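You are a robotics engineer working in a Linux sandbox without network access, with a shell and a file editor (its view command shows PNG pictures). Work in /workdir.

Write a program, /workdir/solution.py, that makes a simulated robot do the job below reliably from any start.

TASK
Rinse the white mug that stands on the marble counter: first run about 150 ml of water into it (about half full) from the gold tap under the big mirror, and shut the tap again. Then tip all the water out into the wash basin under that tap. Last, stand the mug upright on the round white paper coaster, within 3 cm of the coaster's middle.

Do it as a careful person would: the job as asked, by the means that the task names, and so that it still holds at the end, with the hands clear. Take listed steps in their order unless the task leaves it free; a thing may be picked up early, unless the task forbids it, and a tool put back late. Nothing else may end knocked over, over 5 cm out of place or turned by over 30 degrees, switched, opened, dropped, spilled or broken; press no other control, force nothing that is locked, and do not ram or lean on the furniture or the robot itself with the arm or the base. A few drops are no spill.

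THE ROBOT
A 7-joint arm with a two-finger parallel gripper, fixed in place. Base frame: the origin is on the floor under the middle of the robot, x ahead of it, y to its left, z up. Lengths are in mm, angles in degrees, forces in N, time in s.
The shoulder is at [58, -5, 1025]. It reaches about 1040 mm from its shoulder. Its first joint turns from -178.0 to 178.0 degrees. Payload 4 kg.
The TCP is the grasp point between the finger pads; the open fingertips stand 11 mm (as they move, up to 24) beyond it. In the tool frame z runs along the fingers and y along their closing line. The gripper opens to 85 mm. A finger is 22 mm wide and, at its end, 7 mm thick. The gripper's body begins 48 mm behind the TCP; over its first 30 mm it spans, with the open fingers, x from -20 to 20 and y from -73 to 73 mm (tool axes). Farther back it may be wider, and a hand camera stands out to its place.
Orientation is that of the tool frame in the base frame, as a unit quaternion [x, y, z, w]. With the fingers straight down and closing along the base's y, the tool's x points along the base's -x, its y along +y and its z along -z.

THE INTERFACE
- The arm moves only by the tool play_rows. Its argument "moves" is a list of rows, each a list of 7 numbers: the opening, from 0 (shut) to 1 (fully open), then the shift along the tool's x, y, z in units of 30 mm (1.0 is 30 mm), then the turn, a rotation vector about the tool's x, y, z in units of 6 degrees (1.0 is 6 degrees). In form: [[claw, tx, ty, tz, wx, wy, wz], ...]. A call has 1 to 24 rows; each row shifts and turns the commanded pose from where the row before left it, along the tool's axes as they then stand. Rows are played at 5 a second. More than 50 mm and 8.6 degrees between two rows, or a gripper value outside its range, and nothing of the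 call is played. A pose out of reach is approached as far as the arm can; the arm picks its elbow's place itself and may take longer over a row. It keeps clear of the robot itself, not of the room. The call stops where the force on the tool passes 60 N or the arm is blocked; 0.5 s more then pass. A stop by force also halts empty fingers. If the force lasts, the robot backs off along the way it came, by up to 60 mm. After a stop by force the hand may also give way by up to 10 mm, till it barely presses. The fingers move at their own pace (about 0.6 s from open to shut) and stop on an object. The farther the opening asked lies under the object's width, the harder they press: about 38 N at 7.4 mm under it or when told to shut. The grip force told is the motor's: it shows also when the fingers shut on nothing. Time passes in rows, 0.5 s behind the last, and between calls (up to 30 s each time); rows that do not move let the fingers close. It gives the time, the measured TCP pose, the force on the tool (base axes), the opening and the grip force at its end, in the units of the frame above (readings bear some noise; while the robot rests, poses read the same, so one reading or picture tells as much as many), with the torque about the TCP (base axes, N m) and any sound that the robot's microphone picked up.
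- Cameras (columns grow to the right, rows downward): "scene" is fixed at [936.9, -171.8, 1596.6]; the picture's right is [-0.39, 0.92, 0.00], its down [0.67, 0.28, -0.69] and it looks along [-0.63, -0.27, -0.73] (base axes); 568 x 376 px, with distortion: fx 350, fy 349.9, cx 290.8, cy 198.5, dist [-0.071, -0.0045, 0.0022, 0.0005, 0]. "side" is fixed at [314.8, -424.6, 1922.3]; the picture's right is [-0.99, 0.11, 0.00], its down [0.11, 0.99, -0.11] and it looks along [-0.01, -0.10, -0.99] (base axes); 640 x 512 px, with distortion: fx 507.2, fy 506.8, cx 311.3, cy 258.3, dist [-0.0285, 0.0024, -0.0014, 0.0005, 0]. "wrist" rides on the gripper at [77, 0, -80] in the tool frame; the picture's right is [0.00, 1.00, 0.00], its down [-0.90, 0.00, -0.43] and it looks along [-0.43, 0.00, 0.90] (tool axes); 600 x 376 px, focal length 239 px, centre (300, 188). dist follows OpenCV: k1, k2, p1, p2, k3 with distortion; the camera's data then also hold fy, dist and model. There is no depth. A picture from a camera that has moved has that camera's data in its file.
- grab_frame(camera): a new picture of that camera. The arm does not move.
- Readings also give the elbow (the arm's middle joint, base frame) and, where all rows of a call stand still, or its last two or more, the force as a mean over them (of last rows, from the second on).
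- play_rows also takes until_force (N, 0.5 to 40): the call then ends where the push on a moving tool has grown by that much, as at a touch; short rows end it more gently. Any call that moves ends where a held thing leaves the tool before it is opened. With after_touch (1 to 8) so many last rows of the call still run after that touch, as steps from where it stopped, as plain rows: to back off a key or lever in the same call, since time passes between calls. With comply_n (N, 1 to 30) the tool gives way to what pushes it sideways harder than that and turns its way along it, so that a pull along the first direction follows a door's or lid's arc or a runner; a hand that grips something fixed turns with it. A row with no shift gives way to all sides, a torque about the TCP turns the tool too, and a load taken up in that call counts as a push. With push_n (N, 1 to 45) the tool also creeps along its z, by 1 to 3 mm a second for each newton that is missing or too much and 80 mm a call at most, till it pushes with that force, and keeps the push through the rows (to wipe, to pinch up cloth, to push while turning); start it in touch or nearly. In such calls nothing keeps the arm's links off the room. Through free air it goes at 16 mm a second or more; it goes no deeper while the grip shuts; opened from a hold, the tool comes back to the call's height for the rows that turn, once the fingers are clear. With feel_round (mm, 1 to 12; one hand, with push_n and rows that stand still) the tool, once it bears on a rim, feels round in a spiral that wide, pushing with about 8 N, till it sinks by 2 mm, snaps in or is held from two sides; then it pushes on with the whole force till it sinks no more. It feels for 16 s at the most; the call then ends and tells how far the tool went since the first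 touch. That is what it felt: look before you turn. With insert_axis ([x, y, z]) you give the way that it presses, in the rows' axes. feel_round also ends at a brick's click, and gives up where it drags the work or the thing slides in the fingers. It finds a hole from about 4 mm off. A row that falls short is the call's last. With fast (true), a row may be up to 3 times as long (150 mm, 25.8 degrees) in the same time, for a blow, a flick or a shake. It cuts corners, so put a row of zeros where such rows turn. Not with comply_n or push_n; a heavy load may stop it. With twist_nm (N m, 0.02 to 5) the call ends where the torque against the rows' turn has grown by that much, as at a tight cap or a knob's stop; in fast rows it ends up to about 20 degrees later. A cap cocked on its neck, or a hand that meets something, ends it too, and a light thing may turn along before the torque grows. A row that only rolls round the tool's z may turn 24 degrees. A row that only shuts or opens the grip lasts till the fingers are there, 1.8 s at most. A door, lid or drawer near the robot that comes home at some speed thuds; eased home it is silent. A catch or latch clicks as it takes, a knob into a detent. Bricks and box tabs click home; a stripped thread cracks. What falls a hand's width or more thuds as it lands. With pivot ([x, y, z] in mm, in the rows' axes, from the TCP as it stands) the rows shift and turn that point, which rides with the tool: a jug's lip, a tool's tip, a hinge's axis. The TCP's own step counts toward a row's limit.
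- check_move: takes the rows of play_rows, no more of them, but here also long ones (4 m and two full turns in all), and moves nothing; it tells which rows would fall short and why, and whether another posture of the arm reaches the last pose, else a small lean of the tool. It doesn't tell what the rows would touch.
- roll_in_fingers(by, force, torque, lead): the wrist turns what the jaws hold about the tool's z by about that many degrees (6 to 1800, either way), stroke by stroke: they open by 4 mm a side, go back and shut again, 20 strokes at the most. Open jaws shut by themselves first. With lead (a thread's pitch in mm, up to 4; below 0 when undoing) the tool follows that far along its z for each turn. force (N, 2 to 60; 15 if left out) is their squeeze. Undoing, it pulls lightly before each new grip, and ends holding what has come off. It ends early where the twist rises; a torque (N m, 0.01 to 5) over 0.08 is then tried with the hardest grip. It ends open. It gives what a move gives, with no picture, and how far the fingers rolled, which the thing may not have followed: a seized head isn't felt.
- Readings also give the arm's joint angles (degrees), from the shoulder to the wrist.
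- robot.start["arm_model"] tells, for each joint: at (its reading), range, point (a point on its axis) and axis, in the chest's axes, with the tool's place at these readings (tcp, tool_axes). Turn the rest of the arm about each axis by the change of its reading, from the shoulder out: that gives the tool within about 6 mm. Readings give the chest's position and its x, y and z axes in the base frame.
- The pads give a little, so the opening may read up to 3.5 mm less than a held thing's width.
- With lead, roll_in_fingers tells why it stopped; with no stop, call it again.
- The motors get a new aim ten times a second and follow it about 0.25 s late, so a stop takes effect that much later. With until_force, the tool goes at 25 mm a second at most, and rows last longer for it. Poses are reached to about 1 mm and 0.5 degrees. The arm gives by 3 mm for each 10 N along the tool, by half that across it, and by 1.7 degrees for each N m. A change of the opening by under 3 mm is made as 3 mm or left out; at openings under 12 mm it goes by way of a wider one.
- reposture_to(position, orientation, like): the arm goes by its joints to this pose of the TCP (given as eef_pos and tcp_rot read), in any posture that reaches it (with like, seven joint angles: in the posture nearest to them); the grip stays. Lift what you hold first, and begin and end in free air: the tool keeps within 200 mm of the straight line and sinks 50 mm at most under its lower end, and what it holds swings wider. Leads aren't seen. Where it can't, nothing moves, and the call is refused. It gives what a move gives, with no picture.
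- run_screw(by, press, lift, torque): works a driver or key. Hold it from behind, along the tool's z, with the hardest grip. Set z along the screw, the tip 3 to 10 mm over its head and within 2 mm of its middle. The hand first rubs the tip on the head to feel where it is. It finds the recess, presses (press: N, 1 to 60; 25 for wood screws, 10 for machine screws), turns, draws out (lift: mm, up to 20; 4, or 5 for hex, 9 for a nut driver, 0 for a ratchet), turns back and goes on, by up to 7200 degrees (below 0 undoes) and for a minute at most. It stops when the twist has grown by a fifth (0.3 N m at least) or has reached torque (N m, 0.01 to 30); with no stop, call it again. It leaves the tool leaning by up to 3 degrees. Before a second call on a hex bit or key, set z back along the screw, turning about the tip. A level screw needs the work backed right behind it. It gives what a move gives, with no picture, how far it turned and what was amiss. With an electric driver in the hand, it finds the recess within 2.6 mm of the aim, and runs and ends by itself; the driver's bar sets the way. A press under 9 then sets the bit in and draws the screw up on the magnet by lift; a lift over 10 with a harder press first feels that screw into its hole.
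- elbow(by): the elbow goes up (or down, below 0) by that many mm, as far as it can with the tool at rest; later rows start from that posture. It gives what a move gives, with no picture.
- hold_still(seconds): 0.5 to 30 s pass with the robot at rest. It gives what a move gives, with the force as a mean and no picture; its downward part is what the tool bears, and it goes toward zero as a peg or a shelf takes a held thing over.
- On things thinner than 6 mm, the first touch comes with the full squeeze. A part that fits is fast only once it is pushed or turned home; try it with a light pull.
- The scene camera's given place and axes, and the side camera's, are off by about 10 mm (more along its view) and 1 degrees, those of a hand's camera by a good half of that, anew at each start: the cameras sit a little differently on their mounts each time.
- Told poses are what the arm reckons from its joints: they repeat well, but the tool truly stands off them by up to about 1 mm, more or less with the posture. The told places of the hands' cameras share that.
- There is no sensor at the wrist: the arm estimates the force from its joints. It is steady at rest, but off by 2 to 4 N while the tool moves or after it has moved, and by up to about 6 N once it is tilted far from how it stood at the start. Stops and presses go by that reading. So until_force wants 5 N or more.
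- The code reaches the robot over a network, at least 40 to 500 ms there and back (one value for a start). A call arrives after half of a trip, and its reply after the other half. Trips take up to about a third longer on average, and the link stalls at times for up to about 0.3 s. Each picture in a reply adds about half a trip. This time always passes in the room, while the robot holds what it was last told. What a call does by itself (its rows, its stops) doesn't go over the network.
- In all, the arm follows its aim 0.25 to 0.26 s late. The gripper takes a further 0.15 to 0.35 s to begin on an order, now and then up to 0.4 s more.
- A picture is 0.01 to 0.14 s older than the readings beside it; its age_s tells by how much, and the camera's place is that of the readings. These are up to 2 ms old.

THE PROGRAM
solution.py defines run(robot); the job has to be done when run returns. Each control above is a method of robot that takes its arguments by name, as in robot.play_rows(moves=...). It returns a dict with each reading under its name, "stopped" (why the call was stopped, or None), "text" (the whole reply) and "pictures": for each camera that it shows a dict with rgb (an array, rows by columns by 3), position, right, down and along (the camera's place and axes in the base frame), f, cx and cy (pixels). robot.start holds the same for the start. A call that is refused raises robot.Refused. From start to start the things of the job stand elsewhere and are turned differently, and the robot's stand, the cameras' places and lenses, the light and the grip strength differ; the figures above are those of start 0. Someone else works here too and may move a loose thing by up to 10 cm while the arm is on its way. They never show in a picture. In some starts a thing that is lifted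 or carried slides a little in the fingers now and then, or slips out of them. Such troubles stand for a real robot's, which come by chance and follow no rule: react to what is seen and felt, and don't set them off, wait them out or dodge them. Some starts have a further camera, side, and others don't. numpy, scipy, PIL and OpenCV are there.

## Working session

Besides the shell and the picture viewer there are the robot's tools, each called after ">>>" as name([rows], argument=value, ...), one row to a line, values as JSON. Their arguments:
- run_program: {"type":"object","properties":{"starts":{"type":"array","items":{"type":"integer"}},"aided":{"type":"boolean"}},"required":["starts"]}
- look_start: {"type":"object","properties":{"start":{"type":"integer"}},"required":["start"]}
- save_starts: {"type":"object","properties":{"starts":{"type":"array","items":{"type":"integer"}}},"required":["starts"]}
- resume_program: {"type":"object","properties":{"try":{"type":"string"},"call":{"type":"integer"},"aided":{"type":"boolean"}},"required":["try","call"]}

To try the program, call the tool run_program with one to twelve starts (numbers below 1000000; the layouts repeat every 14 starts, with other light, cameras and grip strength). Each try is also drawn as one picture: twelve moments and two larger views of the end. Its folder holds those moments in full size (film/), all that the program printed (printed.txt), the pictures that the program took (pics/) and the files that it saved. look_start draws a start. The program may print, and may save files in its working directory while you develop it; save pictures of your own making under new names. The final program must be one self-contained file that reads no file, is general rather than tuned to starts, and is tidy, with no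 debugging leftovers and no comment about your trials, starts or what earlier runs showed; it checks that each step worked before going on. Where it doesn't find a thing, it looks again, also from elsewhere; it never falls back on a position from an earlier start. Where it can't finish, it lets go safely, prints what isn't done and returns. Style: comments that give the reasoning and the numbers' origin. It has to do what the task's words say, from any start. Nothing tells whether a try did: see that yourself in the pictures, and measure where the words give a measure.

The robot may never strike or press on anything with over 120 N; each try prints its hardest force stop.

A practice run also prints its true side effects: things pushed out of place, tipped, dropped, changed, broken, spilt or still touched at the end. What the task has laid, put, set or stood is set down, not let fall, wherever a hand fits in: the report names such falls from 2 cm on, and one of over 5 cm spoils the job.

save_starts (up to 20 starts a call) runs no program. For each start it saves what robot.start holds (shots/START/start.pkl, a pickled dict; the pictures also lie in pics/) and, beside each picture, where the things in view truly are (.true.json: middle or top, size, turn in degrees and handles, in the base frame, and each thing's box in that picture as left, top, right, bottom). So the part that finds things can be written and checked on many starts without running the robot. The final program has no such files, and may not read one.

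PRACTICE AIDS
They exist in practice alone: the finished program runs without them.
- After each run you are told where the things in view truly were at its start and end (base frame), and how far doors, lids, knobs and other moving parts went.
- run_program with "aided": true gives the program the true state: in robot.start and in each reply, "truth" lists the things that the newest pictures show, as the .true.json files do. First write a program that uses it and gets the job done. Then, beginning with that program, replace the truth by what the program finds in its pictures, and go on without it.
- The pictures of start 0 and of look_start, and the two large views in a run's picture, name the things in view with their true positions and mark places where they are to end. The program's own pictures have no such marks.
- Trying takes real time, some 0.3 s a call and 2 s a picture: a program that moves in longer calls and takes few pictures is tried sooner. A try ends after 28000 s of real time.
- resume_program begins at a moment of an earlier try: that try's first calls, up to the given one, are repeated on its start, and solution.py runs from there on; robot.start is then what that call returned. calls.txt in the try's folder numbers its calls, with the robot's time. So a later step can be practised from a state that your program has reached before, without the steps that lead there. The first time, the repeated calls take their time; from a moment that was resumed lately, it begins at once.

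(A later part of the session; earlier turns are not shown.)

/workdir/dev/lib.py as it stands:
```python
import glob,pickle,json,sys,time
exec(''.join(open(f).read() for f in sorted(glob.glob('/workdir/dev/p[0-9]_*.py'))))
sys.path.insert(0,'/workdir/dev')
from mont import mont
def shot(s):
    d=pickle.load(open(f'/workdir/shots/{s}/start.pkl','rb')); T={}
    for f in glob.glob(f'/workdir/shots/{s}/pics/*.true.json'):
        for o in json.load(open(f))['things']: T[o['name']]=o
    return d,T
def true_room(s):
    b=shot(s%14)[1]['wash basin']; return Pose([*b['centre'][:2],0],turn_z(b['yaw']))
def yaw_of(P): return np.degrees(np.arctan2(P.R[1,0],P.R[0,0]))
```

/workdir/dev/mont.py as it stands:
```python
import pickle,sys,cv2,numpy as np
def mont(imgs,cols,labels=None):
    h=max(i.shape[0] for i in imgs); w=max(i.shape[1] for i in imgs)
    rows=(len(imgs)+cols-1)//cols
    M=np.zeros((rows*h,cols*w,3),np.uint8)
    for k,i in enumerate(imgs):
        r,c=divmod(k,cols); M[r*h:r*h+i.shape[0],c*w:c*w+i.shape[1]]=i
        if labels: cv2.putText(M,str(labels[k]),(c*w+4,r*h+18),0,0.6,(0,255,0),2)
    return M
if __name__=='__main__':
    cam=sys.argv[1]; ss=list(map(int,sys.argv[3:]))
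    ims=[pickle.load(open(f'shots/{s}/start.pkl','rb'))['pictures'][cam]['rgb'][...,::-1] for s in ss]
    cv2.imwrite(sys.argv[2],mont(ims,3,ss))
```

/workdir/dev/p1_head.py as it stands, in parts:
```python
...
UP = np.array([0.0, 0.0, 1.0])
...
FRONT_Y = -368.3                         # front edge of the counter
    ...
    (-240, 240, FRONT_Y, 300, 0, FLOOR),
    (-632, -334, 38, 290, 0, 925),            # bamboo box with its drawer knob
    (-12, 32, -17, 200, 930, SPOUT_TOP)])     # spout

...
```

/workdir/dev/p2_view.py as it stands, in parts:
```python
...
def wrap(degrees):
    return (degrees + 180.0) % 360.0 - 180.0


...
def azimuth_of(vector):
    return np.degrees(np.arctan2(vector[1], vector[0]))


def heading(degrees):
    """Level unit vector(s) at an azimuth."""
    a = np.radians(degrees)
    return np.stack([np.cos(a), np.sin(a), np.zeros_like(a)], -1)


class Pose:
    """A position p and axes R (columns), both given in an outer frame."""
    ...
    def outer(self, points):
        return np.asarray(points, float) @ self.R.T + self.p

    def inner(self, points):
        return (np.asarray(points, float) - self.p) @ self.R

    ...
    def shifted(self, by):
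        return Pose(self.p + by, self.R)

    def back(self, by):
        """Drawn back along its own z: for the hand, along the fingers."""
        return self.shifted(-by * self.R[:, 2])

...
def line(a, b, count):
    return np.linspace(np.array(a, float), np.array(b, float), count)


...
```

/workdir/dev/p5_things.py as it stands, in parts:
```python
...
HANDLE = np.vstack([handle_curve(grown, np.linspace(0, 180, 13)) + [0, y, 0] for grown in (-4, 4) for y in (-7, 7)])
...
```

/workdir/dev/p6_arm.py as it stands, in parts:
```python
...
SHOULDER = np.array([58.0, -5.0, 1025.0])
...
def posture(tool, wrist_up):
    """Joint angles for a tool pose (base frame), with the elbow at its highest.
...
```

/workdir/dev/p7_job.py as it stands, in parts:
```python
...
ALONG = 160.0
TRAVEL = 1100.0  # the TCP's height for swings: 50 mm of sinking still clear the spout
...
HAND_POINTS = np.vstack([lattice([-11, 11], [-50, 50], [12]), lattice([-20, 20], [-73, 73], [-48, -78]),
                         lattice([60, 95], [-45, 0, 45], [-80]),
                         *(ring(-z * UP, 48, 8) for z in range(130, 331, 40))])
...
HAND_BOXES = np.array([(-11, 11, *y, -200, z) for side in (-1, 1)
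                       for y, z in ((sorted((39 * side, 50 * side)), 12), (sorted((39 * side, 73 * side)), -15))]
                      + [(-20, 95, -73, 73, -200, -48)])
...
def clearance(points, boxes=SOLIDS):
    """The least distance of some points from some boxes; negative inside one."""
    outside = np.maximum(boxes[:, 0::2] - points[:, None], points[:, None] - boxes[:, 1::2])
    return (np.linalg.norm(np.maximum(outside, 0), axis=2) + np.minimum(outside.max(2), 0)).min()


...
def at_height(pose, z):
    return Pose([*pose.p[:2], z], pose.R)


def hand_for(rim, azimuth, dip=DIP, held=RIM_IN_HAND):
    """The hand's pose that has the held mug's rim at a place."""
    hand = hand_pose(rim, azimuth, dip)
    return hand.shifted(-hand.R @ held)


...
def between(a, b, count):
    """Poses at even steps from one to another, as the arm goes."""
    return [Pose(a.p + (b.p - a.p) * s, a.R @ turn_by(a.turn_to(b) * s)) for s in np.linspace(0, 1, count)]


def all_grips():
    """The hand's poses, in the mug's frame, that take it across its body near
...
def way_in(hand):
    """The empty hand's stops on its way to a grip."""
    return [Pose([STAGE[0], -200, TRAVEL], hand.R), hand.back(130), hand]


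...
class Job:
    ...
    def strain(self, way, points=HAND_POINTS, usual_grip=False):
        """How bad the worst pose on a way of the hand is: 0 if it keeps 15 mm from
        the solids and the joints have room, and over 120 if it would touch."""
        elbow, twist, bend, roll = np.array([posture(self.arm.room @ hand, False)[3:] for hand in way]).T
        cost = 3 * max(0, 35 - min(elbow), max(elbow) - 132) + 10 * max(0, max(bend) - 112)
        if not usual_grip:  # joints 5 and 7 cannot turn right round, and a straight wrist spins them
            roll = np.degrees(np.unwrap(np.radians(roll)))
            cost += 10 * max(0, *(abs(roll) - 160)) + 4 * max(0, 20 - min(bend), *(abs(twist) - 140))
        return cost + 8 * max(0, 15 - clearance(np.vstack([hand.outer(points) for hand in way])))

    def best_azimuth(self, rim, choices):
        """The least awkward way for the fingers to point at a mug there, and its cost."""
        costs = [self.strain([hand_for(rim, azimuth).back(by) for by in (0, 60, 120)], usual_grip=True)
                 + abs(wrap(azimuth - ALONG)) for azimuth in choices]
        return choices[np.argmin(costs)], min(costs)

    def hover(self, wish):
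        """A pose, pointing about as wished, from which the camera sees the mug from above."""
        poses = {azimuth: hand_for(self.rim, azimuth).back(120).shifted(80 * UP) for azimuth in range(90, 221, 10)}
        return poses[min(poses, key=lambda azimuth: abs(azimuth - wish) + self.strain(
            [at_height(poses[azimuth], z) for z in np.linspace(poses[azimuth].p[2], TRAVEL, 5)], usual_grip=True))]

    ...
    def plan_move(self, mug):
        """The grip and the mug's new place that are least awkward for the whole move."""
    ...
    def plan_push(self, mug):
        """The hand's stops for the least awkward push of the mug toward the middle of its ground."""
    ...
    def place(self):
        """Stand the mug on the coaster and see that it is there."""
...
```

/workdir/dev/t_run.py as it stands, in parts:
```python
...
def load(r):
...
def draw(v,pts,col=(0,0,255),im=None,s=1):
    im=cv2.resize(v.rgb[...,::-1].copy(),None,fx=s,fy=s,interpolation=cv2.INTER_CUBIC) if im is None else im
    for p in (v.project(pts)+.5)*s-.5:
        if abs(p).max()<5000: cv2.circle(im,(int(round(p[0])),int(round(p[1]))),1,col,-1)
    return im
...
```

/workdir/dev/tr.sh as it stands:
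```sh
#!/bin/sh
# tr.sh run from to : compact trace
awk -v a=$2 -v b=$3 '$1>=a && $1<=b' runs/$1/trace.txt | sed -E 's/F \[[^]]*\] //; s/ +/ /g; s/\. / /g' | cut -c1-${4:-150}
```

>>> run_program(starts=[54,62,63,64,65,66,67,68], aided=true)

```text
start 54: the program ran to its end; ended at 125 s after 70 calls; force stops 0; side effects: none; picture: runs/028_start54/film.png
truly, at the start (base frame, mm): mug middle [413.0, 435.0, 867.0], turned -90.0 degrees; wash basin middle [624.0, 71.0, 601.0], turned -90.0 degrees; right coaster top [597.0, 583.0, 820.0], turned 21.0 degrees
truly, at the end (base frame, mm): mug middle [593.0, 567.0, 868.0], turned -104.0 degrees; wash basin middle [624.0, 71.0, 601.0], turned -90.0 degrees; right coaster top [597.0, 583.0, 820.0], turned 21.0 degrees; paper coaster middle [597.0, 583.0, 820.0], turned 0.0 degrees; drinking glass middle [488.0, 720.0, 864.0], turned -90.0 degrees; polishing cloth middle [771.0, 542.0, 919.0], its own corners [[862.0, 649.0, 921.0], [864.0, 434.0, 921.0], [859.0, 429.0, 918.0], [899.0, 671.0, 918.0]], 54% lying open; bamboo box drawer middle [752.0, 554.0, 853.0], slid to 0.0 (shut 0.0, open 150.0)
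truly, parts that move: basin tap knob turns from 0 (shut) to 90 (open) degrees: 0 at the start, 0 to 0 on the way, 0 at the end; bamboo box drawer slides from 0 (shut) to 150 (open) mm: 0 at the start, 0 to 0 on the way, 0 at the end; wash basin stopper turns from 0 (shut) to 90 (open) degrees: 90 at the start, 90 to 90 on the way, 90 at the end; mirror light button slides from 0 (shut) to 4 (open) mm: -0 at the start, -0 to -0 on the way, -0 at the end
REGRIP -6 45
placed
t 124.9

start 62: the program ran to its end; ended at 138 s after 74 calls; force stops 0; side effects: none; picture: runs/028_start62/film.png
truly, at the start (base frame, mm): mug middle [684.0, -480.0, 867.0], turned 180.0 degrees; wash basin middle [221.0, -674.0, 601.0], turned 180.0 degrees; right coaster top [576.0, -648.0, 820.0], turned -88.0 degrees
truly, at the end (base frame, mm): mug middle [559.0, -640.0, 868.0], turned 161.0 degrees; wash basin middle [221.0, -674.0, 601.0], turned 180.0 degrees; right coaster top [576.0, -648.0, 820.0], turned -87.0 degrees; paper coaster middle [576.0, -648.0, 820.0], turned -108.0 degrees
truly, parts that move: bamboo box drawer slides from 0 (shut) to 150 (open) mm: 0 at the start, 0 to 0 on the way, 0 at the end; basin tap knob turns from 0 (shut) to 90 (open) degrees: 0 at the start, 0 to 0 on the way, 0 at the end; wash basin stopper turns from 0 (shut) to 90 (open) degrees: 90 at the start, 90 to 90 on the way, 90 at the end
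REGRIP 24 71
placed
t 138.3

start 63: the program ran to its end; ended at 240 s after 128 calls; force stops 0; side effects: none; picture: runs/028_start63/film.png
truly, at the start (base frame, mm): mug middle [840.0, -237.0, 867.0], turned 180.0 degrees; wash basin middle [321.0, -574.0, 601.0], turned 180.0 degrees; right coaster top [754.0, -412.0, 820.0], turned 166.0 degrees
truly, at the end (base frame, mm): mug middle [737.0, -413.0, 868.0], turned -175.0 degrees; wash basin middle [321.0, -574.0, 601.0], turned 180.0 degrees; right coaster top [754.0, -412.0, 820.0], turned 166.0 degrees; paper coaster middle [754.0, -412.0, 820.0], turned 146.0 degrees
truly, parts that move: bamboo box drawer slides from 0 (shut) to 150 (open) mm: 0 at the start, 0 to 0 on the way, 0 at the end; basin tap knob turns from 0 (shut) to 90 (open) degrees: 0 at the start, 0 to 0 on the way, 0 at the end; wash basin stopper turns from 0 (shut) to 90 (open) degrees: 90 at the start, 90 to 90 on the way, 90 at the end; top supply drawer slides from 0 (shut) to 360 (open) mm: 0 at the start, 0 to 0 on the way, 0 at the end
Trying again, as the mug is not where it was.
REGRIP 24 77
Trying again, as a pose was out of reach.
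Trying again, as the coaster is not where it was.
placed
t 240.1

start 64: the program ran to its end; ended at 142 s after 75 calls; force stops 0; side effects: none; picture: runs/028_start64/film.png
truly, at the start (base frame, mm): mug middle [531.0, 231.0, 867.0], turned -90.0 degrees; wash basin middle [574.0, -79.0, 601.0], turned -90.0 degrees; right coaster top [442.0, 464.0, 820.0], turned 22.0 degrees
truly, at the end (base frame, mm): mug middle [444.0, 449.0, 868.0], turned -85.0 degrees; wash basin middle [574.0, -79.0, 601.0], turned -90.0 degrees; right coaster top [442.0, 464.0, 820.0], turned 22.0 degrees; paper coaster middle [442.0, 464.0, 820.0], turned 2.0 degrees; polishing cloth middle [721.0, 392.0, 919.0], its own corners [[812.0, 499.0, 921.0], [814.0, 284.0, 921.0], [809.0, 279.0, 918.0], [849.0, 521.0, 918.0]], 54% lying open; drinking glass middle [390.0, 617.0, 864.0], turned -90.0 degrees; bamboo box drawer middle [702.0, 404.0, 853.0], slid to 0.0 (shut 0.0, open 150.0)
truly, parts that move: basin tap knob turns from 0 (shut) to 90 (open) degrees: 0 at the start, 0 to 0 on the way, 0 at the end; bamboo box drawer slides from 0 (shut) to 150 (open) mm: 0 at the start, 0 to 0 on the way, 0 at the end; wash basin stopper turns from 0 (shut) to 90 (open) degrees: 90 at the start, 90 to 90 on the way, 90 at the end
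REGRIP 24 76
placed
t 141.5

start 65: the program ran to its end; ended at 73 s after 27 calls; force stops 0; side effects: none; picture: runs/028_start65/film.png
truly, at the start (base frame, mm): mug middle [672.0, -608.0, 867.0], turned 180.0 degrees; wash basin middle [271.0, -674.0, 601.0], turned 180.0 degrees; right coaster top [658.0, -501.0, 820.0], turned -45.0 degrees; hair slide middle [-298.0, -470.0, 840.0], turned 83.0 degrees
truly, at the end (base frame, mm): mug middle [624.0, -660.0, 867.0], turned 179.0 degrees; wash basin middle [271.0, -674.0, 601.0], turned 180.0 degrees; right coaster top [658.0, -501.0, 820.0], turned -45.0 degrees; paper coaster middle [658.0, -501.0, 820.0], turned -65.0 degrees; soap dish middle [420.0, -825.0, 826.0], turned 162.0 degrees; guest soap middle [422.0, -834.0, 835.0], turned -150.0 degrees; polishing cloth middle [742.0, -821.0, 919.0], its own corners [[849.0, -913.0, 921.0], [634.0, -914.0, 921.0], [629.0, -910.0, 918.0], [871.0, -949.0, 918.0]], 54% lying open; bamboo box drawer middle [754.0, -802.0, 853.0], slid to 0.0 (shut 0.0, open 150.0); bamboo box middle [754.0, -840.0, 868.0], turned 180.0 degrees
truly, parts that move: basin tap knob turns from 0 (shut) to 90 (open) degrees: 0 at the start, 0 to 0 on the way, 0 at the end; bamboo box drawer slides from 0 (shut) to 150 (open) mm: 0 at the start, 0 to 0 on the way, 0 at the end; wash basin stopper turns from 0 (shut) to 90 (open) degrees: 90 at the start, 90 to 90 on the way, 90 at the end
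Trying again, as the mug was moved.
Trying again, as a pose was out of reach.
FAILED a pose was out of reach
t 72.9

start 66: the program ran to its end; ended at 36 s after 19 calls; force stops 0; side effects: none; picture: runs/028_start66/film.png
truly, at the start (base frame, mm): mug middle [535.0, -354.0, 867.0], turned 180.0 degrees; wash basin middle [171.0, -624.0, 601.0], turned -180.0 degrees; right coaster top [669.0, -486.0, 820.0], turned -170.0 degrees; basin tap knob middle [60.0, -798.0, 879.0], turned to 0.0 degrees (shut 0.0, open 90.0)
truly, at the end (base frame, mm): mug middle [470.0, -302.0, 867.0], turned 179.0 degrees; wash basin middle [171.0, -624.0, 601.0], turned -180.0 degrees; right coaster top [669.0, -486.0, 820.0], turned -170.0 degrees; paper coaster middle [669.0, -486.0, 820.0], turned 169.0 degrees
truly, parts that move: basin tap knob turns from 0 (shut) to 90 (open) degrees: 0 at the start, 0 to 0 on the way, 0 at the end; bamboo box drawer slides from 0 (shut) to 150 (open) mm: 0 at the start, 0 to 0 on the way, 0 at the end; wash basin stopper turns from 0 (shut) to 90 (open) degrees: 90 at the start, 90 to 90 on the way, 90 at the end
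Trying again, as the mug is not where it was.
Trying again, as the mug is not where it was.
Traceback (most recent call last):
  File "solution.py", line 1702, in run
    try: _run(_R(robot))
         ~~~~^^^^^^^^^^^
  File "solution.py", line 1630, in run
    job.attempt(job.search_mug,3); job.attempt(job.search_coaster,3); job.attempt(job.place,6); print('placed')
                                   ~~~~~~~~~~~^^^^^^^^^^^^^^^^^^^^^^
  File "solution.py", line 1579, in attempt
    return step()
  File "solution.py", line 1666, in g
    try: r=f(self,*a,**k)
           ~^^^^^^^^^^^^^
  File "solution.py", line 1085, in search_coaster
    if self.held is not None or self.rim[2] > COUNTER:
                                ~~~~~~~~^^^
TypeError: 'NoneType' object is not subscriptable
t 36.3

start 67: the program ran to its end; ended at 60 s after 28 calls; force stops 0; side effects: mug was let fall 3 cm into its place; picture: runs/028_start67/film.png
truly, at the start (base frame, mm): mug middle [668.0, -293.0, 867.0], turned 180.0 degrees; wash basin middle [221.0, -624.0, 601.0], turned 180.0 degrees; right coaster top [691.0, -579.0, 820.0], turned -156.0 degrees; hair slide middle [-348.0, -420.0, 840.0], turned 83.0 degrees
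truly, at the end (base frame, mm): mug middle [663.0, -407.0, 867.0], turned -170.0 degrees; wash basin middle [221.0, -624.0, 601.0], turned 180.0 degrees; right coaster top [691.0, -579.0, 820.0], turned -156.0 degrees; paper coaster middle [691.0, -579.0, 820.0], turned -177.0 degrees; drinking glass middle [900.0, -440.0, 864.0], turned 180.0 degrees; bamboo box drawer middle [704.0, -752.0, 853.0], slid to 0.0 (shut 0.0, open 150.0); polishing cloth middle [692.0, -771.0, 919.0], its own corners [[799.0, -863.0, 921.0], [584.0, -864.0, 921.0], [579.0, -860.0, 918.0], [821.0, -899.0, 918.0]], 54% lying open; bamboo box middle [704.0, -790.0, 868.0], turned 180.0 degrees; drinking glass middle [1000.0, -560.0, 864.0], turned 180.0 degrees; soap dish middle [370.0, -775.0, 826.0], turned 162.0 degrees; guest soap middle [372.0, -784.0, 835.0], turned -150.0 degrees
truly, parts that move: basin tap knob turns from 0 (shut) to 90 (open) degrees: 0 at the start, 0 to 0 on the way, 0 at the end; bamboo box drawer slides from 0 (shut) to 150 (open) mm: 0 at the start, 0 to 0 on the way, 0 at the end; wash basin stopper turns from 0 (shut) to 90 (open) degrees: 90 at the start, 90 to 90 on the way, 90 at the end
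Trying again, as the mug was moved.
Trying again, as the mug slipped out of the fingers.
Traceback (most recent call last):
  File "solution.py", line 1702, in run
    try: _run(_R(robot))
         ~~~~^^^^^^^^^^^
  File "solution.py", line 1630, in run
    job.attempt(job.search_mug,3); job.attempt(job.search_coaster,3); job.attempt(job.place,6); print('placed')
                                   ~~~~~~~~~~~^^^^^^^^^^^^^^^^^^^^^^
  File "solution.py", line 1579, in attempt
    return step()
  File "solution.py", line 1666, in g
    try: r=f(self,*a,**k)
           ~^^^^^^^^^^^^^
  File "solution.py", line 1085, in search_coaster
    if self.held is not None or self.rim[2] > COUNTER:
                                ~~~~~~~~^^^
TypeError: 'NoneType' object is not subscriptable
t 60.1

start 68: the program ran to its end; ended at 490 s after 217 calls; force stops 0; side effects: none; picture: runs/028_start68/film.png
truly, at the start (base frame, mm): mug middle [413.0, 435.0, 867.0], turned -90.0 degrees; wash basin middle [624.0, 71.0, 601.0], turned -90.0 degrees; right coaster top [597.0, 583.0, 820.0], turned 21.0 degrees
truly, at the end (base frame, mm): mug middle [586.0, 574.0, 868.0], turned -134.0 degrees; wash basin middle [624.0, 71.0, 601.0], turned -90.0 degrees; right coaster top [597.0, 583.0, 820.0], turned 21.0 degrees; paper coaster middle [597.0, 583.0, 820.0], turned 0.0 degrees; drinking glass middle [488.0, 720.0, 864.0], turned -90.0 degrees; polishing cloth middle [771.0, 542.0, 919.0], its own corners [[862.0, 649.0, 921.0], [864.0, 434.0, 921.0], [859.0, 429.0, 918.0], [899.0, 671.0, 918.0]], 54% lying open; bamboo box drawer middle [752.0, 554.0, 853.0], slid to 0.0 (shut 0.0, open 150.0)
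truly, parts that move: bamboo box drawer slides from 0 (shut) to 150 (open) mm: 0 at the start, 0 to 0 on the way, 0 at the end; basin tap knob turns from 0 (shut) to 90 (open) degrees: 0 at the start, 0 to 0 on the way, 0 at the end; wash basin stopper turns from 0 (shut) to 90 (open) degrees: 90 at the start, 90 to 90 on the way, 90 at the end; mirror light button slides from 0 (shut) to 4 (open) mm: -0 at the start, -0 to -0 on the way, -0 at the end
Trying again, as the mug was moved.
REGRIP -6 45
Trying again, as the mug slipped out of the fingers.
Trying again, as the mug slipped out of the fingers.
Trying again, as the mug slipped out of the fingers.
placed
t 489.9
```

```bash
cd /workdir; sh dev/tr.sh 028_start65 26 80 170; echo; t=$(grep REGRIP runs/028_start63/trace.txt | cut -d' ' -f1); sh dev/tr.sh 028_start63 $(python3 -c "print($t-1,$t+32)") 170
```

```text
31.0 repos 0 [-336.9 -94.8 1100 ] az160 w 85.3 0.1 q [-56, 44, 1, 47, -32, 54, 47] 
32.4 play_ 3 [-336.3 -94.7 1056.3] az160 w 85.3 0.0 q [-57, 45, -1, 54, -33, 48, 51] 
32.4 TRUE #4 mug [-421.7 -64.7 914.5] h-0 tilt 0
32.4 find_mug #4 [-419.5 -65.1 915 ] 
32.4 find_handle #4 0.000 True ERR [ 2.2 -0.4 0.5] axis 0 handle 0
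34.5 play_ 4 [-343.3 -93.2 969 ] az160 w 85.3 0.0 q [-58, 50, -5, 61, -36, 37, 59] 
34.5 TRUE #5 mug [-373.6 -12.4 914.5] h-1 tilt 0
34.5 find_mug #5 [-371.7 -13 915 ] 
34.5 ! take the mug was moved
34.5 ! search_coaster the mug was moved
34.5 > search_coaster 
34.5 > take 
34.5 > inspect 
36.8 play_ 5 [-288.9 -42.3 1056.1] az160 w 85.3 0.1 q [-63, 49, -3, 47, -33, 54, 55] 
36.8 TRUE #6 mug [-373.6 -12.4 914.5] h-1 tilt 0
36.8 find_mug #6 [-371.8 -13.4 915 ] 
36.8 find_handle #6 0.000 True ERR [ 1.8 -1.1 0.6] axis 0 handle 1
36.8 > turn_mug 
36.8 > move_mug [-371.8 -13.4 915 ] az0
36.8 > plan_move [-371.8 -13.4 915 ] az0
36.8 plan hand [-373 -15.5 894 ] az60 dip 67 rest z [0 0 1.] x [ 1 -0.2 0 ]
39.8 play_ 6 [-289.1 -200 1099.9] az160 w 85.3 0.1 q [-57, 27, -5, 78, -33, 41, 52] 
47.1 repos 0 [ -54.6 -200 1099.7] az60 w 85.3 0.1 q [-48, 25, 1, 69, 22, 79, -73] 
49.5 play_ 11 [-229.7 -129 1054.9] az60 w 85.3 0.1 q [-41, 64, 4, 1, 19, 108, -70] 
49.5 ! move_mug a pose was out of reach
49.5 ! turn_mug a pose was out of reach
49.5 ! take a pose was out of reach
49.5 ! search_coaster a pose was out of reach
49.5 > search_coaster 
49.5 > take 
49.5 > inspect 
51.5 play_ 4 [-229.6 -199.8 1100.2] az60 w 85.3 0.0 q [-35, 49, 5, 26, 19, 101, -77] 
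58.8 repos 0 [-289.1 -43.4 1099.5] az160 w 85.3 0.1 q [-63, 48, -1, 39, -32, 60, 50] 
60.2 play_ 3 [-289 -43.1 1056 ] az160 w 85.3 0.1 q [-63, 48, -3, 47, -34, 54, 55] 
60.2 TRUE #7 mug [-373.6 -12.4 914.5] h-1 tilt 0
60.2 find_mug #7 [-371.9 -13.3 915 ] 
60.2 find_handle #7 0.000 True ERR [ 1.7 -1 0.6] axis 0 handle 1
60.2 > turn_mug 
60.2 > move_mug [-371.9 -13.3 915 ] az0
60.2 > plan_move [-371.9 -13.3 915 ] az0
60.2 plan hand [-373.1 -15.4 894 ] az60 dip 67 rest z [0 0 1.] x [ 1 -0.2 0 ]
63.1 play_ 6 [-288.4 -199.7 1100.1] az160 w 85.3 0.1 q [-57, 27, -4, 78, -33, 41, 52] 
70.5 repos 0 [ -55.5 -200 1100.5] az60 w 85.3 0.1 q [-48, 25, 2, 69, 22, 79, -73] 
72.9 play_ 11 [-229.8 -128.6 1055 ] az61 w 85.3 0.1 q [-41, 64, 3, 2, 21, 108, -70] 
72.9 ! move_mug a pose was out of reach
72.9 ! turn_mug a pose was out of reach
72.9 ! take a pose was out of reach
72.9 ! search_coaster a pose was out of reach

148.1 play_ 6 [-386.9 -177.7 925.8] az160 w 77.2 23.2 q [-39, 44, -6, 82, -36, 13, 49] 
148.1 REGRIP 24 76.67425297792045
148.1 > see_held 
148.1 TRUE #23 mug [-405.8 -173 947.5] h9 tilt 30 centre [-387 -170 900.] handle [-336 -164 883.]
148.1 find_held #23 [-379.5 -179.9 949.3] -29.304 
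148.1 held-nominal (f,s,u) [-10.7 -0.5 -0.5] lean -29 w 77.2 slid 38
148.1 > set_down [-433 -159 915.] 160.000
151.7 play_ 7 [-425.7 -162.8 925 ] az160 w 77.2 22.7 q [-32, 73, 12, 2, -16, 87, 12] 
152.7 play_ 3 [-425.8 -162.7 925.3] az160 w 77.2 22.8 q [-32, 73, 12, 2, -16, 87, 12] 
152.7 > see_held 
152.7 TRUE #24 mug [-432.9 -162 948.5] h6 tilt 3
152.7 find_held #24 [-428.5 -160.8 949.7] -28.858 
152.7 held-nominal (f,s,u) [-11.5 -0.9 -0.9] lean -29 w 77.2 slid 2
154.7 play_ 3 [-424.8 -163.2 925.4] az160 w 77.2 22.7 q [-32, 73, 12, 3, -16, 87, 12] 
155.8 play_ 3 [-424.8 -163.5 924.9] az159 w 77.2 23.0 q [-32, 73, 12, 3, -15, 87, 12] 
157.2 hold_ 0 [-424.7 -163.9 924.4] az159 w 77.2 23.1 q [-32, 73, 12, 3, -15, 87, 12] 
157.2 ! set_down a pose was out of reach
157.2 ! place a pose was out of reach
157.2 > place 
157.2 > search_mug 
157.2 > search_coaster 
157.2 > take 
157.2 held-nominal (f,s,u) [-11.5 -0.9 -0.9] lean -29 w 77.2 
160.4 play_ 9 [-242.2 -228.9 924.8] az160 w 77.2 22.5 q [-31, 36, 9, 82, -14, 48, 26] 
160.4 > see_held 
160.4 TRUE #25 mug [-248.9 -228 948.5] h6 tilt 1
160.4 find_held #25 [-244.1 -225.7 947.8] -28.554 
160.4 held-nominal (f,s,u) [-11.6 -2.3 -2.5] lean -29 w 77.2 slid 2
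160.4 find_coaster #25 None 
160.4 ! place the coaster is not where it was
160.4 > place 
160.4 > search_mug 
160.4 > search_coaster 
160.4 > take 
160.4 held-nominal (f,s,u) [-11.6 -2.3 -2.5] lean -29 w 77.2 
160.4 > park 
165.0 play_ 14 [ -53.2 -122 786.8] az160 w 77.2 22.8 q [-63, 43, -2, 99, -21, 27, 59] 
165.0 > set_down [ -55 -120 775.] 160.000
166.4 play_ 3 [ -53.4 -122.1 786.7] az160 w 77.2 22.4 q [-63, 43, -2, 99, -21, 27, 59] 
166.4 > see_held 
166.4 TRUE #26 mug [ -59.9 -120.9 810.5] h6 tilt 2
166.4 find_held #26 [ -57.6 -119.8 810.6] -35.142 
166.4 held-nominal (f,s,u) [-10.2 -0.7 -0.8] lean -35 w 77.2 slid 13
169.0 play_ 4 [ -48.3 -122.4 786.2] az160 w 77.2 22.3 q [-57, 44, 4, 94, -16, 35, 53] 
171.6 play_ 5 [ -48.9 -122.2 753.7] az160 w 77.2 23.2 q [-57, 48, 3, 94, -17, 31, 54] stopped in row 5: the force on the tool changed by as much as was asked; the command
171.6 > see_held 
171.6 TRUE #27 mug [ -52.9 -121.9 778.5] h6 tilt 5
171.6 find_held #27 [ -54.1 -118.3 776.3] -28.740 
171.6 held-nominal (f,s,u) [-10.8 -1.9 -1.9] lean -29 w 77.2 slid 12
174.0 play_ 1 [ -49 -122 754.] az160 w 85.2 0.1 q [-57, 48, 3, 94, -17, 31, 54] 
176.1 play_ 7 [ -30.6 -129.1 863 ] az160 w 85.2 0.1 q [-57, 36, 6, 94, -14, 44, 51] 
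176.1 find_water #27 0.000 
178.6 play_ 8 [ -30.4 -200.7 1099.6] az160 w 85.2 0.1 q [-50, 16, 8, 79, -8, 78, 39] 
```

```bash
cd /workdir
grep -E '^[0-9.]+ +(!|> (move_mug|stand_up|set_down|place|search_mug)|REGRIP|plan hand|find_body)' runs/028_start68/trace.txt | cut -c1-140 | head -50; echo; python3 - <<'E'
import glob,re,numpy as np
for f in sorted(glob.glob('/workdir/runs/0[12][0-9]_*/trace.txt')):
    C=[np.array(l.split('[')[1].split(']')[0].split(),float) for l in open(f) if 'TRUE coaster' in l]
    if C and max(np.linalg.norm(c-C[-1]) for c in C[1:]+[C[-1]])>12 or (len(C)>1 and np.linalg.norm(C[0]-C[-1])>20): print(f[14:28],[c[:2].round().tolist() for c in C][:4])
E
cat dev/t_plan.py | head -30
```

```text
29.9 > search_mug 
37.9 ! take the mug was moved
37.9 ! search_coaster the mug was moved
59.0 > set_down [ -55. -120.  775.] 160.000
82.8 > place 
82.8 > search_mug 
119.5 REGRIP -6.3318391948846084 45
125.2 ! place the mug slipped out of the fingers
125.2 > place 
125.2 > search_mug 
153.3    find_body #21 [-371.2 -114.9  919.6] az56 ERR [2.3 1.2 5.1] axis 1 handle 63
185.8 ! place the mug slipped out of the fingers
185.8 > place 
185.8 > search_mug 
210.3    find_body #31 [-387.  -203.   860.1] az-63 ERR [ 0.8 -0.2 -0.5] axis 0 handle 117
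210.3 > stand_up [-387.  -203.   860.1] az-63
210.3 > move_mug [-387.  -203.   860.1] az-63
210.3    plan hand [-399.1 -183.   864.3] az91 dip 54 rest z [0. 0. 1.] x [-0.3 -0.9  0. ]
223.3    find_body #32 [-386.6 -203.1  861. ] az-63 ERR [ 1.1 -0.3 -0.1] axis 1 handle 117
223.3    plan hand [-398.7 -183.   865. ] az91 dip 55 rest z [0. 0. 1.] x [-0.3 -0.9  0. ]
237.7 ! move_mug the mug slipped out of the fingers
237.7 ! stand_up the mug slipped out of the fingers
237.7 ! search_mug the mug slipped out of the fingers
237.7 ! place the mug slipped out of the fingers
237.7 > place 
237.7 > search_mug 
262.5    find_body #36 [-418.9 -112.5  858.6] az158 ERR [ 3.   0.8 -0.7] axis 179 handle 117
262.5 > stand_up [-418.9 -112.5  858.6] az158
262.5 > move_mug [-418.9 -112.5  858.6] az158
262.5    plan hand [-394.4 -122.6  864.7] az63 dip 87 rest z [0.9 0.3 0. ] x [ 0.3 -0.9 -0.4]
272.8    find_body #37 [-418.9 -112.3  859.8] az158 ERR [2.7 0.5 0.4] axis 179 handle 117
272.8    plan hand [-394.5 -122.6  865.8] az66 dip 87 rest z [0.9 0.3 0. ] x [ 0.3 -0.9 -0.4]
328.2    find_body #41 [ -61.1 -148.5  722.2] az-159 ERR [-0.5 -0.4  0.6] axis 1 handle 117
328.2 > stand_up [ -61.1 -148.5  722.2] az-159
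328.2 > move_mug [ -61.1 -148.5  722.2] az-159
328.2    plan hand [ -39.9 -138.5  726. ] az-6 dip 55 rest z [0. 0. 1.] x [-0.3 -0.9  0. ]
337.5    find_body #42 [ -61.  -147.9  721.6] az-160 ERR [-0.2 -0.5  0.3] axis 1 handle 117
337.5    plan hand [ -39.7 -138.3  725.5] az-6 dip 55 rest z [0. 0. 1.] x [-0.3 -0.9  0. ]
389.4 > move_mug [ -71.4 -127.4  775. ] az-96
389.4    plan hand [ -71.4 -127.4  754.5] az-36 dip 90 rest z [0. 0. 1.] x [ 0.9 -0.5  0. ]
404.6    plan hand [ -70.4 -129.2  754.5] az-36 dip 90 rest z [0. 0. 1.] x [ 0.9 -0.5  0. ]
468.6 > set_down [-516.  -26.  915.] 145.000

026_start54/tr [[-511.0, -30.0], [-547.0, 0.0], [-547.0, -1.0], [-548.0, 0.0]]
from lib import *
class R: 
    start=shot(0)[0]
print(len(all_grips()))
rng=np.random.default_rng(1)
def frames():
    k=rng.choice(['lying','lying','lying','down','up','tilt','counter'])
    x,y=rng.uniform(-165,165),rng.uniform(-175,0); a=rng.uniform(0,360)
    if k=='lying': return k,hand_pose([x,y,FLOOR+39],a,0,rng.choice([-115,115])).back(-47.5)
    if k=='counter': return k,hand_pose([rng.uniform(-600,-320),rng.uniform(-300,-40),COUNTER+39],a,0,rng.choice([-115,115])).back(-47.5)
    if k=='down': return k,Pose([x,y,FLOOR],turn_z(a)@turn_by([180,0,0]))
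    if k=='up': return k,Pose([x,y,FLOOR+95],turn_z(a))
    b=rng.uniform(0,360); return k,hand_pose([*(DRAIN[:2]+33*heading(b)[:2]),737],b,-66,a).back(-47.5)
from collections import Counter
C=Counter()
for n in range(int(sys.argv[1])):
    s=n%14; job=Job(R); job.arm.room=true_room(s); k,m=frames(); t=time.time()
    try:
        g,r=job.plan_move(m); res='up%+.0f'%abs(wrap(azimuth_of(r.R[:,0])-340)) if r.R[2,2]>.9 else 'lay'
    except Trouble as e: res='NONE'; print(s,k,m.outer([0,0,-47.5]).round(),m.R[:,2].round(1))
    C[k,res]+=1; C['t']+=time.time()-t
print(sorted(C.items(),key=str))
```

```bash
cd /workdir/dev && python3 - <<'E'
from lib import *
for s in range(14):
    R=true_room(s); T={}
    for k in range(s,80,14):
        try: T.update(shot(k)[1])
        except Exception: pass
    m=T.get('mug'); c=T.get('paper coaster')
    print(s,'shoulder',R.inner(SHOULDER)[:2].round(),'yaw',round(yaw_of(R)),'mug',None if not m else (R.inner(m['centre'])[:2]-[19,0]).round(),'coaster',None if not c else R.inner(c['centre'])[:2].round())
for n in ('bamboo box','bamboo box drawer','polishing cloth','soap dish','drinking glass'):
    for s in range(80):
        T=shot(s)[1]
        if n in T: o=T[n]; R=true_room(s); print(n,R.inner(o['centre']).round(),o.get('size'),[R.inner(h).round() for h in o.get('handles',[])]); break
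E
```

```text
0 shoulder [ 113. -619.] yaw 180 mug [-365. -208.] coaster None
1 shoulder [-117. -530.] yaw -135 mug [-667. -183.] coaster [-395.  -38.]
2 shoulder [ 226. -616.] yaw -90 mug [-365. -159.] coaster None
3 shoulder [ 213. -569.] yaw 180 mug [-391. -249.] coaster None
4 shoulder [ 213. -669.] yaw -180 mug [-474. -174.] coaster None
5 shoulder [ 163. -669.] yaw -180 mug [-422. -181.] coaster None
6 shoulder [ 163. -669.] yaw -180 mug [-482. -194.] coaster None
7 shoulder [ 263. -569.] yaw 180 mug [-538. -337.] coaster None
8 shoulder [ -74. -516.] yaw -90 mug [-329.  -43.] coaster [-543. -132.]
9 shoulder [ 213. -669.] yaw 180 mug [-420.  -66.] coaster [-387. -173.]
10 shoulder [ 113. -619.] yaw 180 mug [-383. -270.] coaster [-498. -138.]
11 shoulder [ 163. -619.] yaw -180 mug [-466. -331.] coaster None
12 shoulder [  76. -566.] yaw -90 mug [-383. -211.] coaster None
13 shoulder [ 163. -619.] yaw -180 mug [-441. -196.] coaster None
bamboo box drawer [-483.  128.  853.] None [array([-484.,   37.,  866.])]
polishing cloth [-472.  146.  919.] None []
soap dish [-150.  151.  826.] [101.0, 101.0, 12.0] []
```

```bash
cd /workdir/dev && python3 - <<'E'
from t_run import *
room,V=load('026_start54'); ims=[]
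for i in (37,39):
    v=V[i]; im=None
    for y,col in ((45,(255,0,0)),(55,(0,0,255))):
        im=draw(v,line((-640,y,820),(-330,y,820),32),col,im,2)
        im=draw(v,line((-640,y,915),(-330,y,915),32),col,im,2)
    for x in (-632,-334): im=draw(v,line((x,55,820),(x,55,925),12),(0,255,0),im,2); im=draw(v,line((x,55,820),(x,200,820),12),(0,255,0),im,2)
    im=draw(v,np.array([[-484,37,866.],[-484,30,866]]),(255,255,0),im,2)
    ims.append(im[:560,380:])
cv2.imwrite('/workdir/view/a.png',np.hstack(ims))
E
```

```text
(no output)
```

View /workdir/view/a.png

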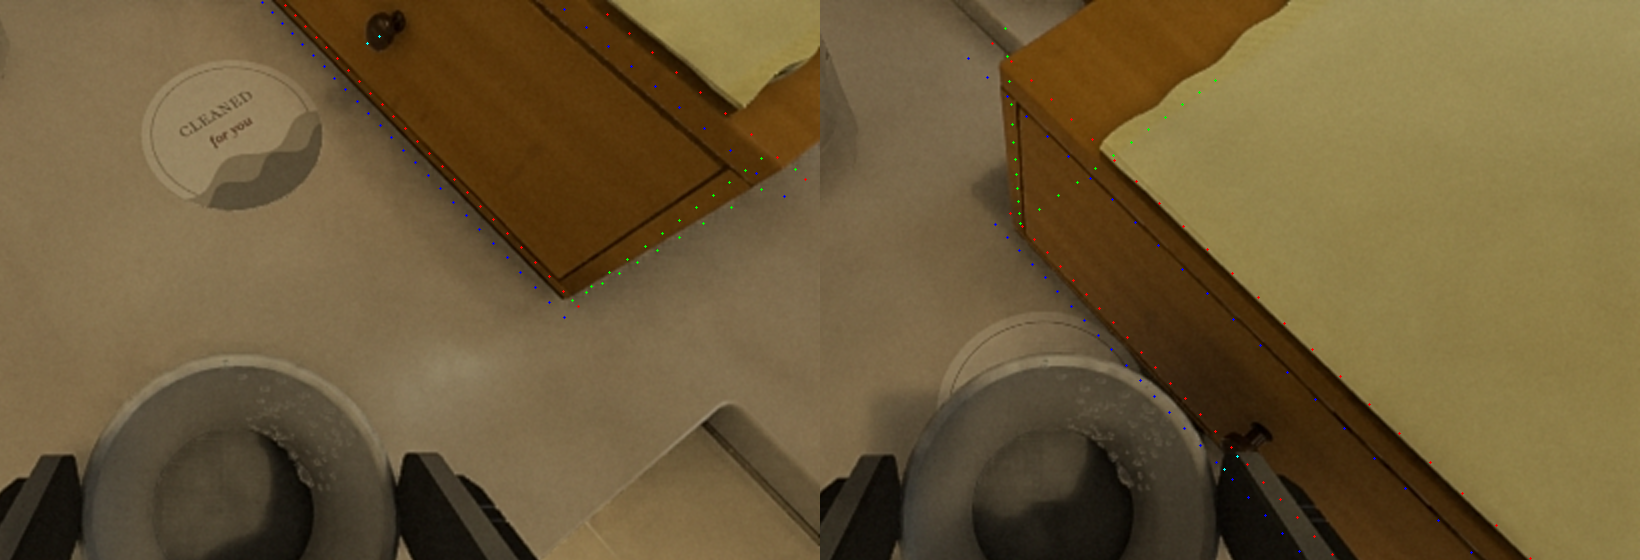

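```bash
cd /workdir && python3 - <<'E'
def rep(f,a,b):
    s=open(f).read(); assert s.count(a)==1,a; open(f,'w').write(s.replace(a,b))
rep('dev/p1_head.py',"""    (-632, -334, 38, 290, 0, 925),            # bamboo box with its drawer knob
""","""    (-634, -334, 49, 290, 0, 925),            # bamboo box
    (-520, -450, 30, 290, 0, 900),            # its drawer's knob, with room to spare
""")
rep('dev/p7_job.py',"""        cost = 3 * max(0, 35 - min(elbow), max(elbow) - 132) + 10 * max(0, max(bend) - 112)
""","""        cost = 3 * max(0, 35 - min(elbow), max(elbow) - 132) + 10 * max(0, max(bend) - 112)
        cost += 10 * max(0, 24 - min(elbow))  # at 17 degrees the arm is 8 mm short of its full stretch
""")
rep('dev/p7_job.py',"the solids and the joints have room, and over 120 if it would touch.","the solids and the joints have room, and over 120 if it would touch or not reach.")
E
cat > dev/t_cover.py <<'E'
from lib import *
class R: start=shot(0)[0]
M={0:(-365,-208),1:(-667,-183),2:(-365,-159),3:(-391,-249),4:(-474,-174),5:(-422,-181),6:(-482,-194),7:(-538,-337),8:(-329,-43),9:(-420,-66),10:(-383,-270),11:(-466,-331),12:(-383,-211),13:(-441,-196)}
part=int(sys.argv[1])
for s in range(part,14,2):
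    job=Job(R); job.arm.room=true_room(s); out=''; bad=[]
    for r in (0,60,100):
        for a in range(0,360,30 if r else 360):
            p=np.array([*M[s],915.])+r*heading(a)
            if p[1]<FRONT_Y+25 or p[0]>-285 or (p[1]>5 and p[0]<-295): out+='.'; continue
            az,cost=job.best_azimuth(p,np.arange(155,206,5))
            job.rim=p; h=job.hover(ALONG); hc=job.strain([at_height(h,z) for z in np.linspace(h.p[2],TRAVEL,5)],usual_grip=True)
            if cost<120 and abs(wrap(az-ALONG))<50: c='u'
            else:
                m=Pose(p,np.eye(3))
                if job.plan_move(m): c='m'
                else:
                    try: job.plan_push(m); c='p'
                    except Trouble: c='X'
                bad.append((c,p[:2].round().tolist(),round(cost)))
            out+=c.upper() if hc>120 and c!='X' else c
        out+=' '
    print(s,out,[b for b in bad if b[0]!='m'],flush=True)
E
cd dev; export OMP_NUM_THREADS=1 OPENBLAS_NUM_THREADS=1; (python3 t_cover.py 0 > /tmp/a0 &  python3 t_cover.py 1 > /tmp/a1; wait); cat /tmp/a0 /tmp/a1
```

```text
0 u uuuuuuuuuuuu ..uuuuuuuuu.  []
2 u uuuuuuuuuuuu ..uuuuuuuuu.  []
4 u uuuuuuuuuuuu uuuummuuuuuu  []
6 u uuuuuuuuuuuu uuuuuuuuuuuu  []
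8 u .....uuuuuu. ......uuuu..  []
10 u uuuuuuuuuuuu .uuuuuuu...u  []
12 u uuuuuuuuuuuu .uuuuuuuuuuu  []
1 u uuuuuuuuuuuu uuuuuuuuuuuu  []
3 u uuuuuuuuuuuu uuuuuuuuu.uu  []
5 u uuuuuuuuuuuu uuuuuuuuuuuu  []
7 u uuuuuuu..... uuuuuuu.....  []
9 u uuumXmuuuuuu uu...Xmuuuuu  [('X', [-450.0, -14.0], 254), ('X', [-507.0, -16.0], 509)]
11 u uuuuuuu..... uuuuuuu.....  []
13 u uuuuuuuuuuuu uuuuuuuuuuuu  []
```

```bash
cd /workdir/dev && python3 - <<'E'
from lib import *
class R: start=shot(0)[0]
for off in range(20,91,10):
    g=hand_for(np.zeros(3),180+off); print(off,round(clearance(g.inner(HANDLE),HAND_BOXES),1),end=' | ')
print()
job=Job(R); job.arm.room=true_room(9)
for p in ([-450,-14],[-507,-16],[-484,-10],[-420,0],[-372,-13],[-372,5]):
    p=np.array([*p,915.]); print(p,[(az,round(job.strain([hand_for(p,az).back(by) for by in (0,60,120)],usual_grip=True)),round(posture(job.arm.room@hand_for(p,az),False)[3])) for az in (115,125,135,145,155,165)])
E
```

```text
20 8.0 | 30 8.3 | 40 3.8 | 50 -1.4 | 60 -5.5 | 70 -4.1 | 80 -2.6 | 90 -1.0 | 
[-450.  -14.  915.] [(115, 231, 9), (125, 38, 24), (135, 24, 27), (145, 37, 24), (155, 250, 11), (165, 464, 0)]
[-507.  -16.  915.] [(115, 362, 0), (125, 413, 0), (135, 455, 0), (145, 486, 0), (155, 504, 0), (165, 511, 0)]
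[-484.  -10.  915.] [(115, 394, 0), (125, 461, 0), (135, 503, 0), (145, 534, 0), (155, 543, 0), (165, 543, 0)]
[-420.    0.  915.] [(115, 32, 24), (125, 54, 32), (135, 90, 34), (145, 131, 30), (155, 222, 20), (165, 531, 0)]
[-372.  -13.  915.] [(115, 0, 47), (125, 0, 51), (135, 0, 52), (145, 13, 49), (155, 31, 43), (165, 50, 31)]
[-372.    5.  915.] [(115, 32, 42), (125, 84, 46), (135, 126, 47), (145, 157, 43), (155, 175, 35), (165, 270, 20)]
```

```bash
cd /workdir && python3 - <<'E'
def rep(f,a,b):
    s=open(f).read(); assert s.count(a)==1,a; open(f,'w').write(s.replace(a,b))
rep('dev/p1_head.py',"""    (-520, -450, 30, 290, 0, 900),            # its drawer's knob, with room to spare
""","""    (-493, -475, 29, 290, 0, 874),            # its drawer's knob
""")
E
cd dev && cat > t_c9.py <<'E'
from lib import *
class R: start=shot(0)[0]
job=Job(R); job.arm.room=true_room(9)
for p in ([-450,-14],[-507,-16],[-484,-12],[-470,0],[-420,0],[-420,5],[-372,-13],[-372,5],[-520,-66],[-510,-40]):
    p=np.array([*p,915.]); az,cost=job.best_azimuth(p,np.arange(155,206,5)); m=Pose(p,np.eye(3)); r=job.plan_move(m)
    if r: h=m@r[0]; r=('az',round(azimuth_of(h.R[:,2])),'dip',round(-np.degrees(np.arcsin(h.R[2,2]))),'rest',r[1].R[:,2].round(1),round(azimuth_of(r[1].R[:,0])))
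    job.rim=p; h=job.hover(ALONG)
    print(p,az,round(cost),r,'hover',round(azimuth_of(h.R[:,2])),round(job.strain([at_height(h,z) for z in np.linspace(h.p[2],TRAVEL,5)],usual_grip=True)),round(posture(job.arm.room@at_height(h,TRAVEL),False)[3]))
E
python3 t_c9.py
```

```text
[-450.  -14.  915.] 155 231 ('az', 165, 'dip', 33, 'rest', array([-0.,  0.,  1.]), 20) hover 150 4 34
[-507.  -16.  915.] 160 459 None hover 140 130 17
[-484.  -12.  915.] 160 389 None hover 140 24 27
[-470.    0.  915.] 160 485 None hover 140 21 28
[-420.    0.  915.] 155 227 None hover 150 0 37
[-420.    5.  915.] 155 321 None hover 150 0 35
[-372.  -13.  915.] 160 36 ('az', 150, 'dip', 45, 'rest', array([-0.,  0.,  1.]), 20) hover 160 0 40
[-372.    5.  915.] 155 180 None hover 160 7 33
[-520.  -66.  915.] 160 345 ('az', 165, 'dip', 33, 'rest', array([-0.,  0.,  1.]), 20) hover 150 18 29
[-510.  -40.  915.] 160 345 None hover 140 23 27
```

```bash
cd /workdir/dev && cat > t_c9b.py <<'E'
from lib import *
class R: start=shot(0)[0]
job=Job(R); job.arm.room=true_room(9)
for p in ([-510,-40],[-484,-12],[-420,0]):
    m=Pose([*p,915.],np.eye(3)); out=[]
    for grip in all_grips():
        hand=m@grip
        if hand.R[2,2]>-.45: continue
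        top,near,_=way_in(hand); way=[*between(top, near, 4), hand.back(60), hand, hand.shifted(40 * UP)]
        q=np.array([posture(job.arm.room@h,False)[3:] for h in way])
        out.append((round(job.strain(way)),round(azimuth_of(hand.R[:,2])),round(-np.degrees(np.arcsin(hand.R[2,2]))),'elb',q[:,0].min().round(),'tw',abs(q[:,1]).max().round(),'bend',q[:,2].min().round(),'roll',abs(q[:,3]).max().round(),'clr',round(clearance(np.vstack([h.outer(HAND_POINTS) for h in way])))))
    print(p); [print('  ',*o) for o in sorted(out)[:4]]
print(sorted({(round(azimuth_of(g.R[:,2])),round(-np.degrees(np.arcsin(g.R[2,2])))) for g in all_grips() if g.R[2,2]<-.45 and g.R[2,2]>-.8 and 90<=azimuth_of(g.R[:,2])}))
E
python3 t_c9b.py
```

```text
[-510, -40]
   252 165 33 elb 7.0 tw 74.0 bend 37.0 roll 108.0 clr 21
   345 60 33 elb 0.0 tw 60.0 bend 75.0 roll 94.0 clr 36
   345 60 33 elb 0.0 tw 60.0 bend 75.0 roll 111.0 clr 54
   345 60 45 elb 0.0 tw 47.0 bend 74.0 roll 98.0 clr 54
[-484, -12]
   345 60 33 elb 0.0 tw 60.0 bend 75.0 roll 95.0 clr 26
   345 60 33 elb 0.0 tw 60.0 bend 75.0 roll 111.0 clr 26
   345 60 45 elb 0.0 tw 47.0 bend 74.0 roll 98.0 clr 26
   345 60 45 elb 0.0 tw 47.0 bend 74.0 roll 99.0 clr 26
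[-420, 0]
   175 150 45 elb 23.0 tw 48.0 bend 32.0 roll 76.0 clr 0
   175 150 45 elb 23.0 tw 48.0 bend 32.0 roll 149.0 clr 0
   196 165 33 elb 28.0 tw 72.0 bend 42.0 roll 108.0 clr -7
   359 60 67 elb 0.0 tw 24.0 bend 79.0 roll 78.0 clr 13
[(150, 45), (165, 33), (165, 45), (180, 33), (180, 45)]
```

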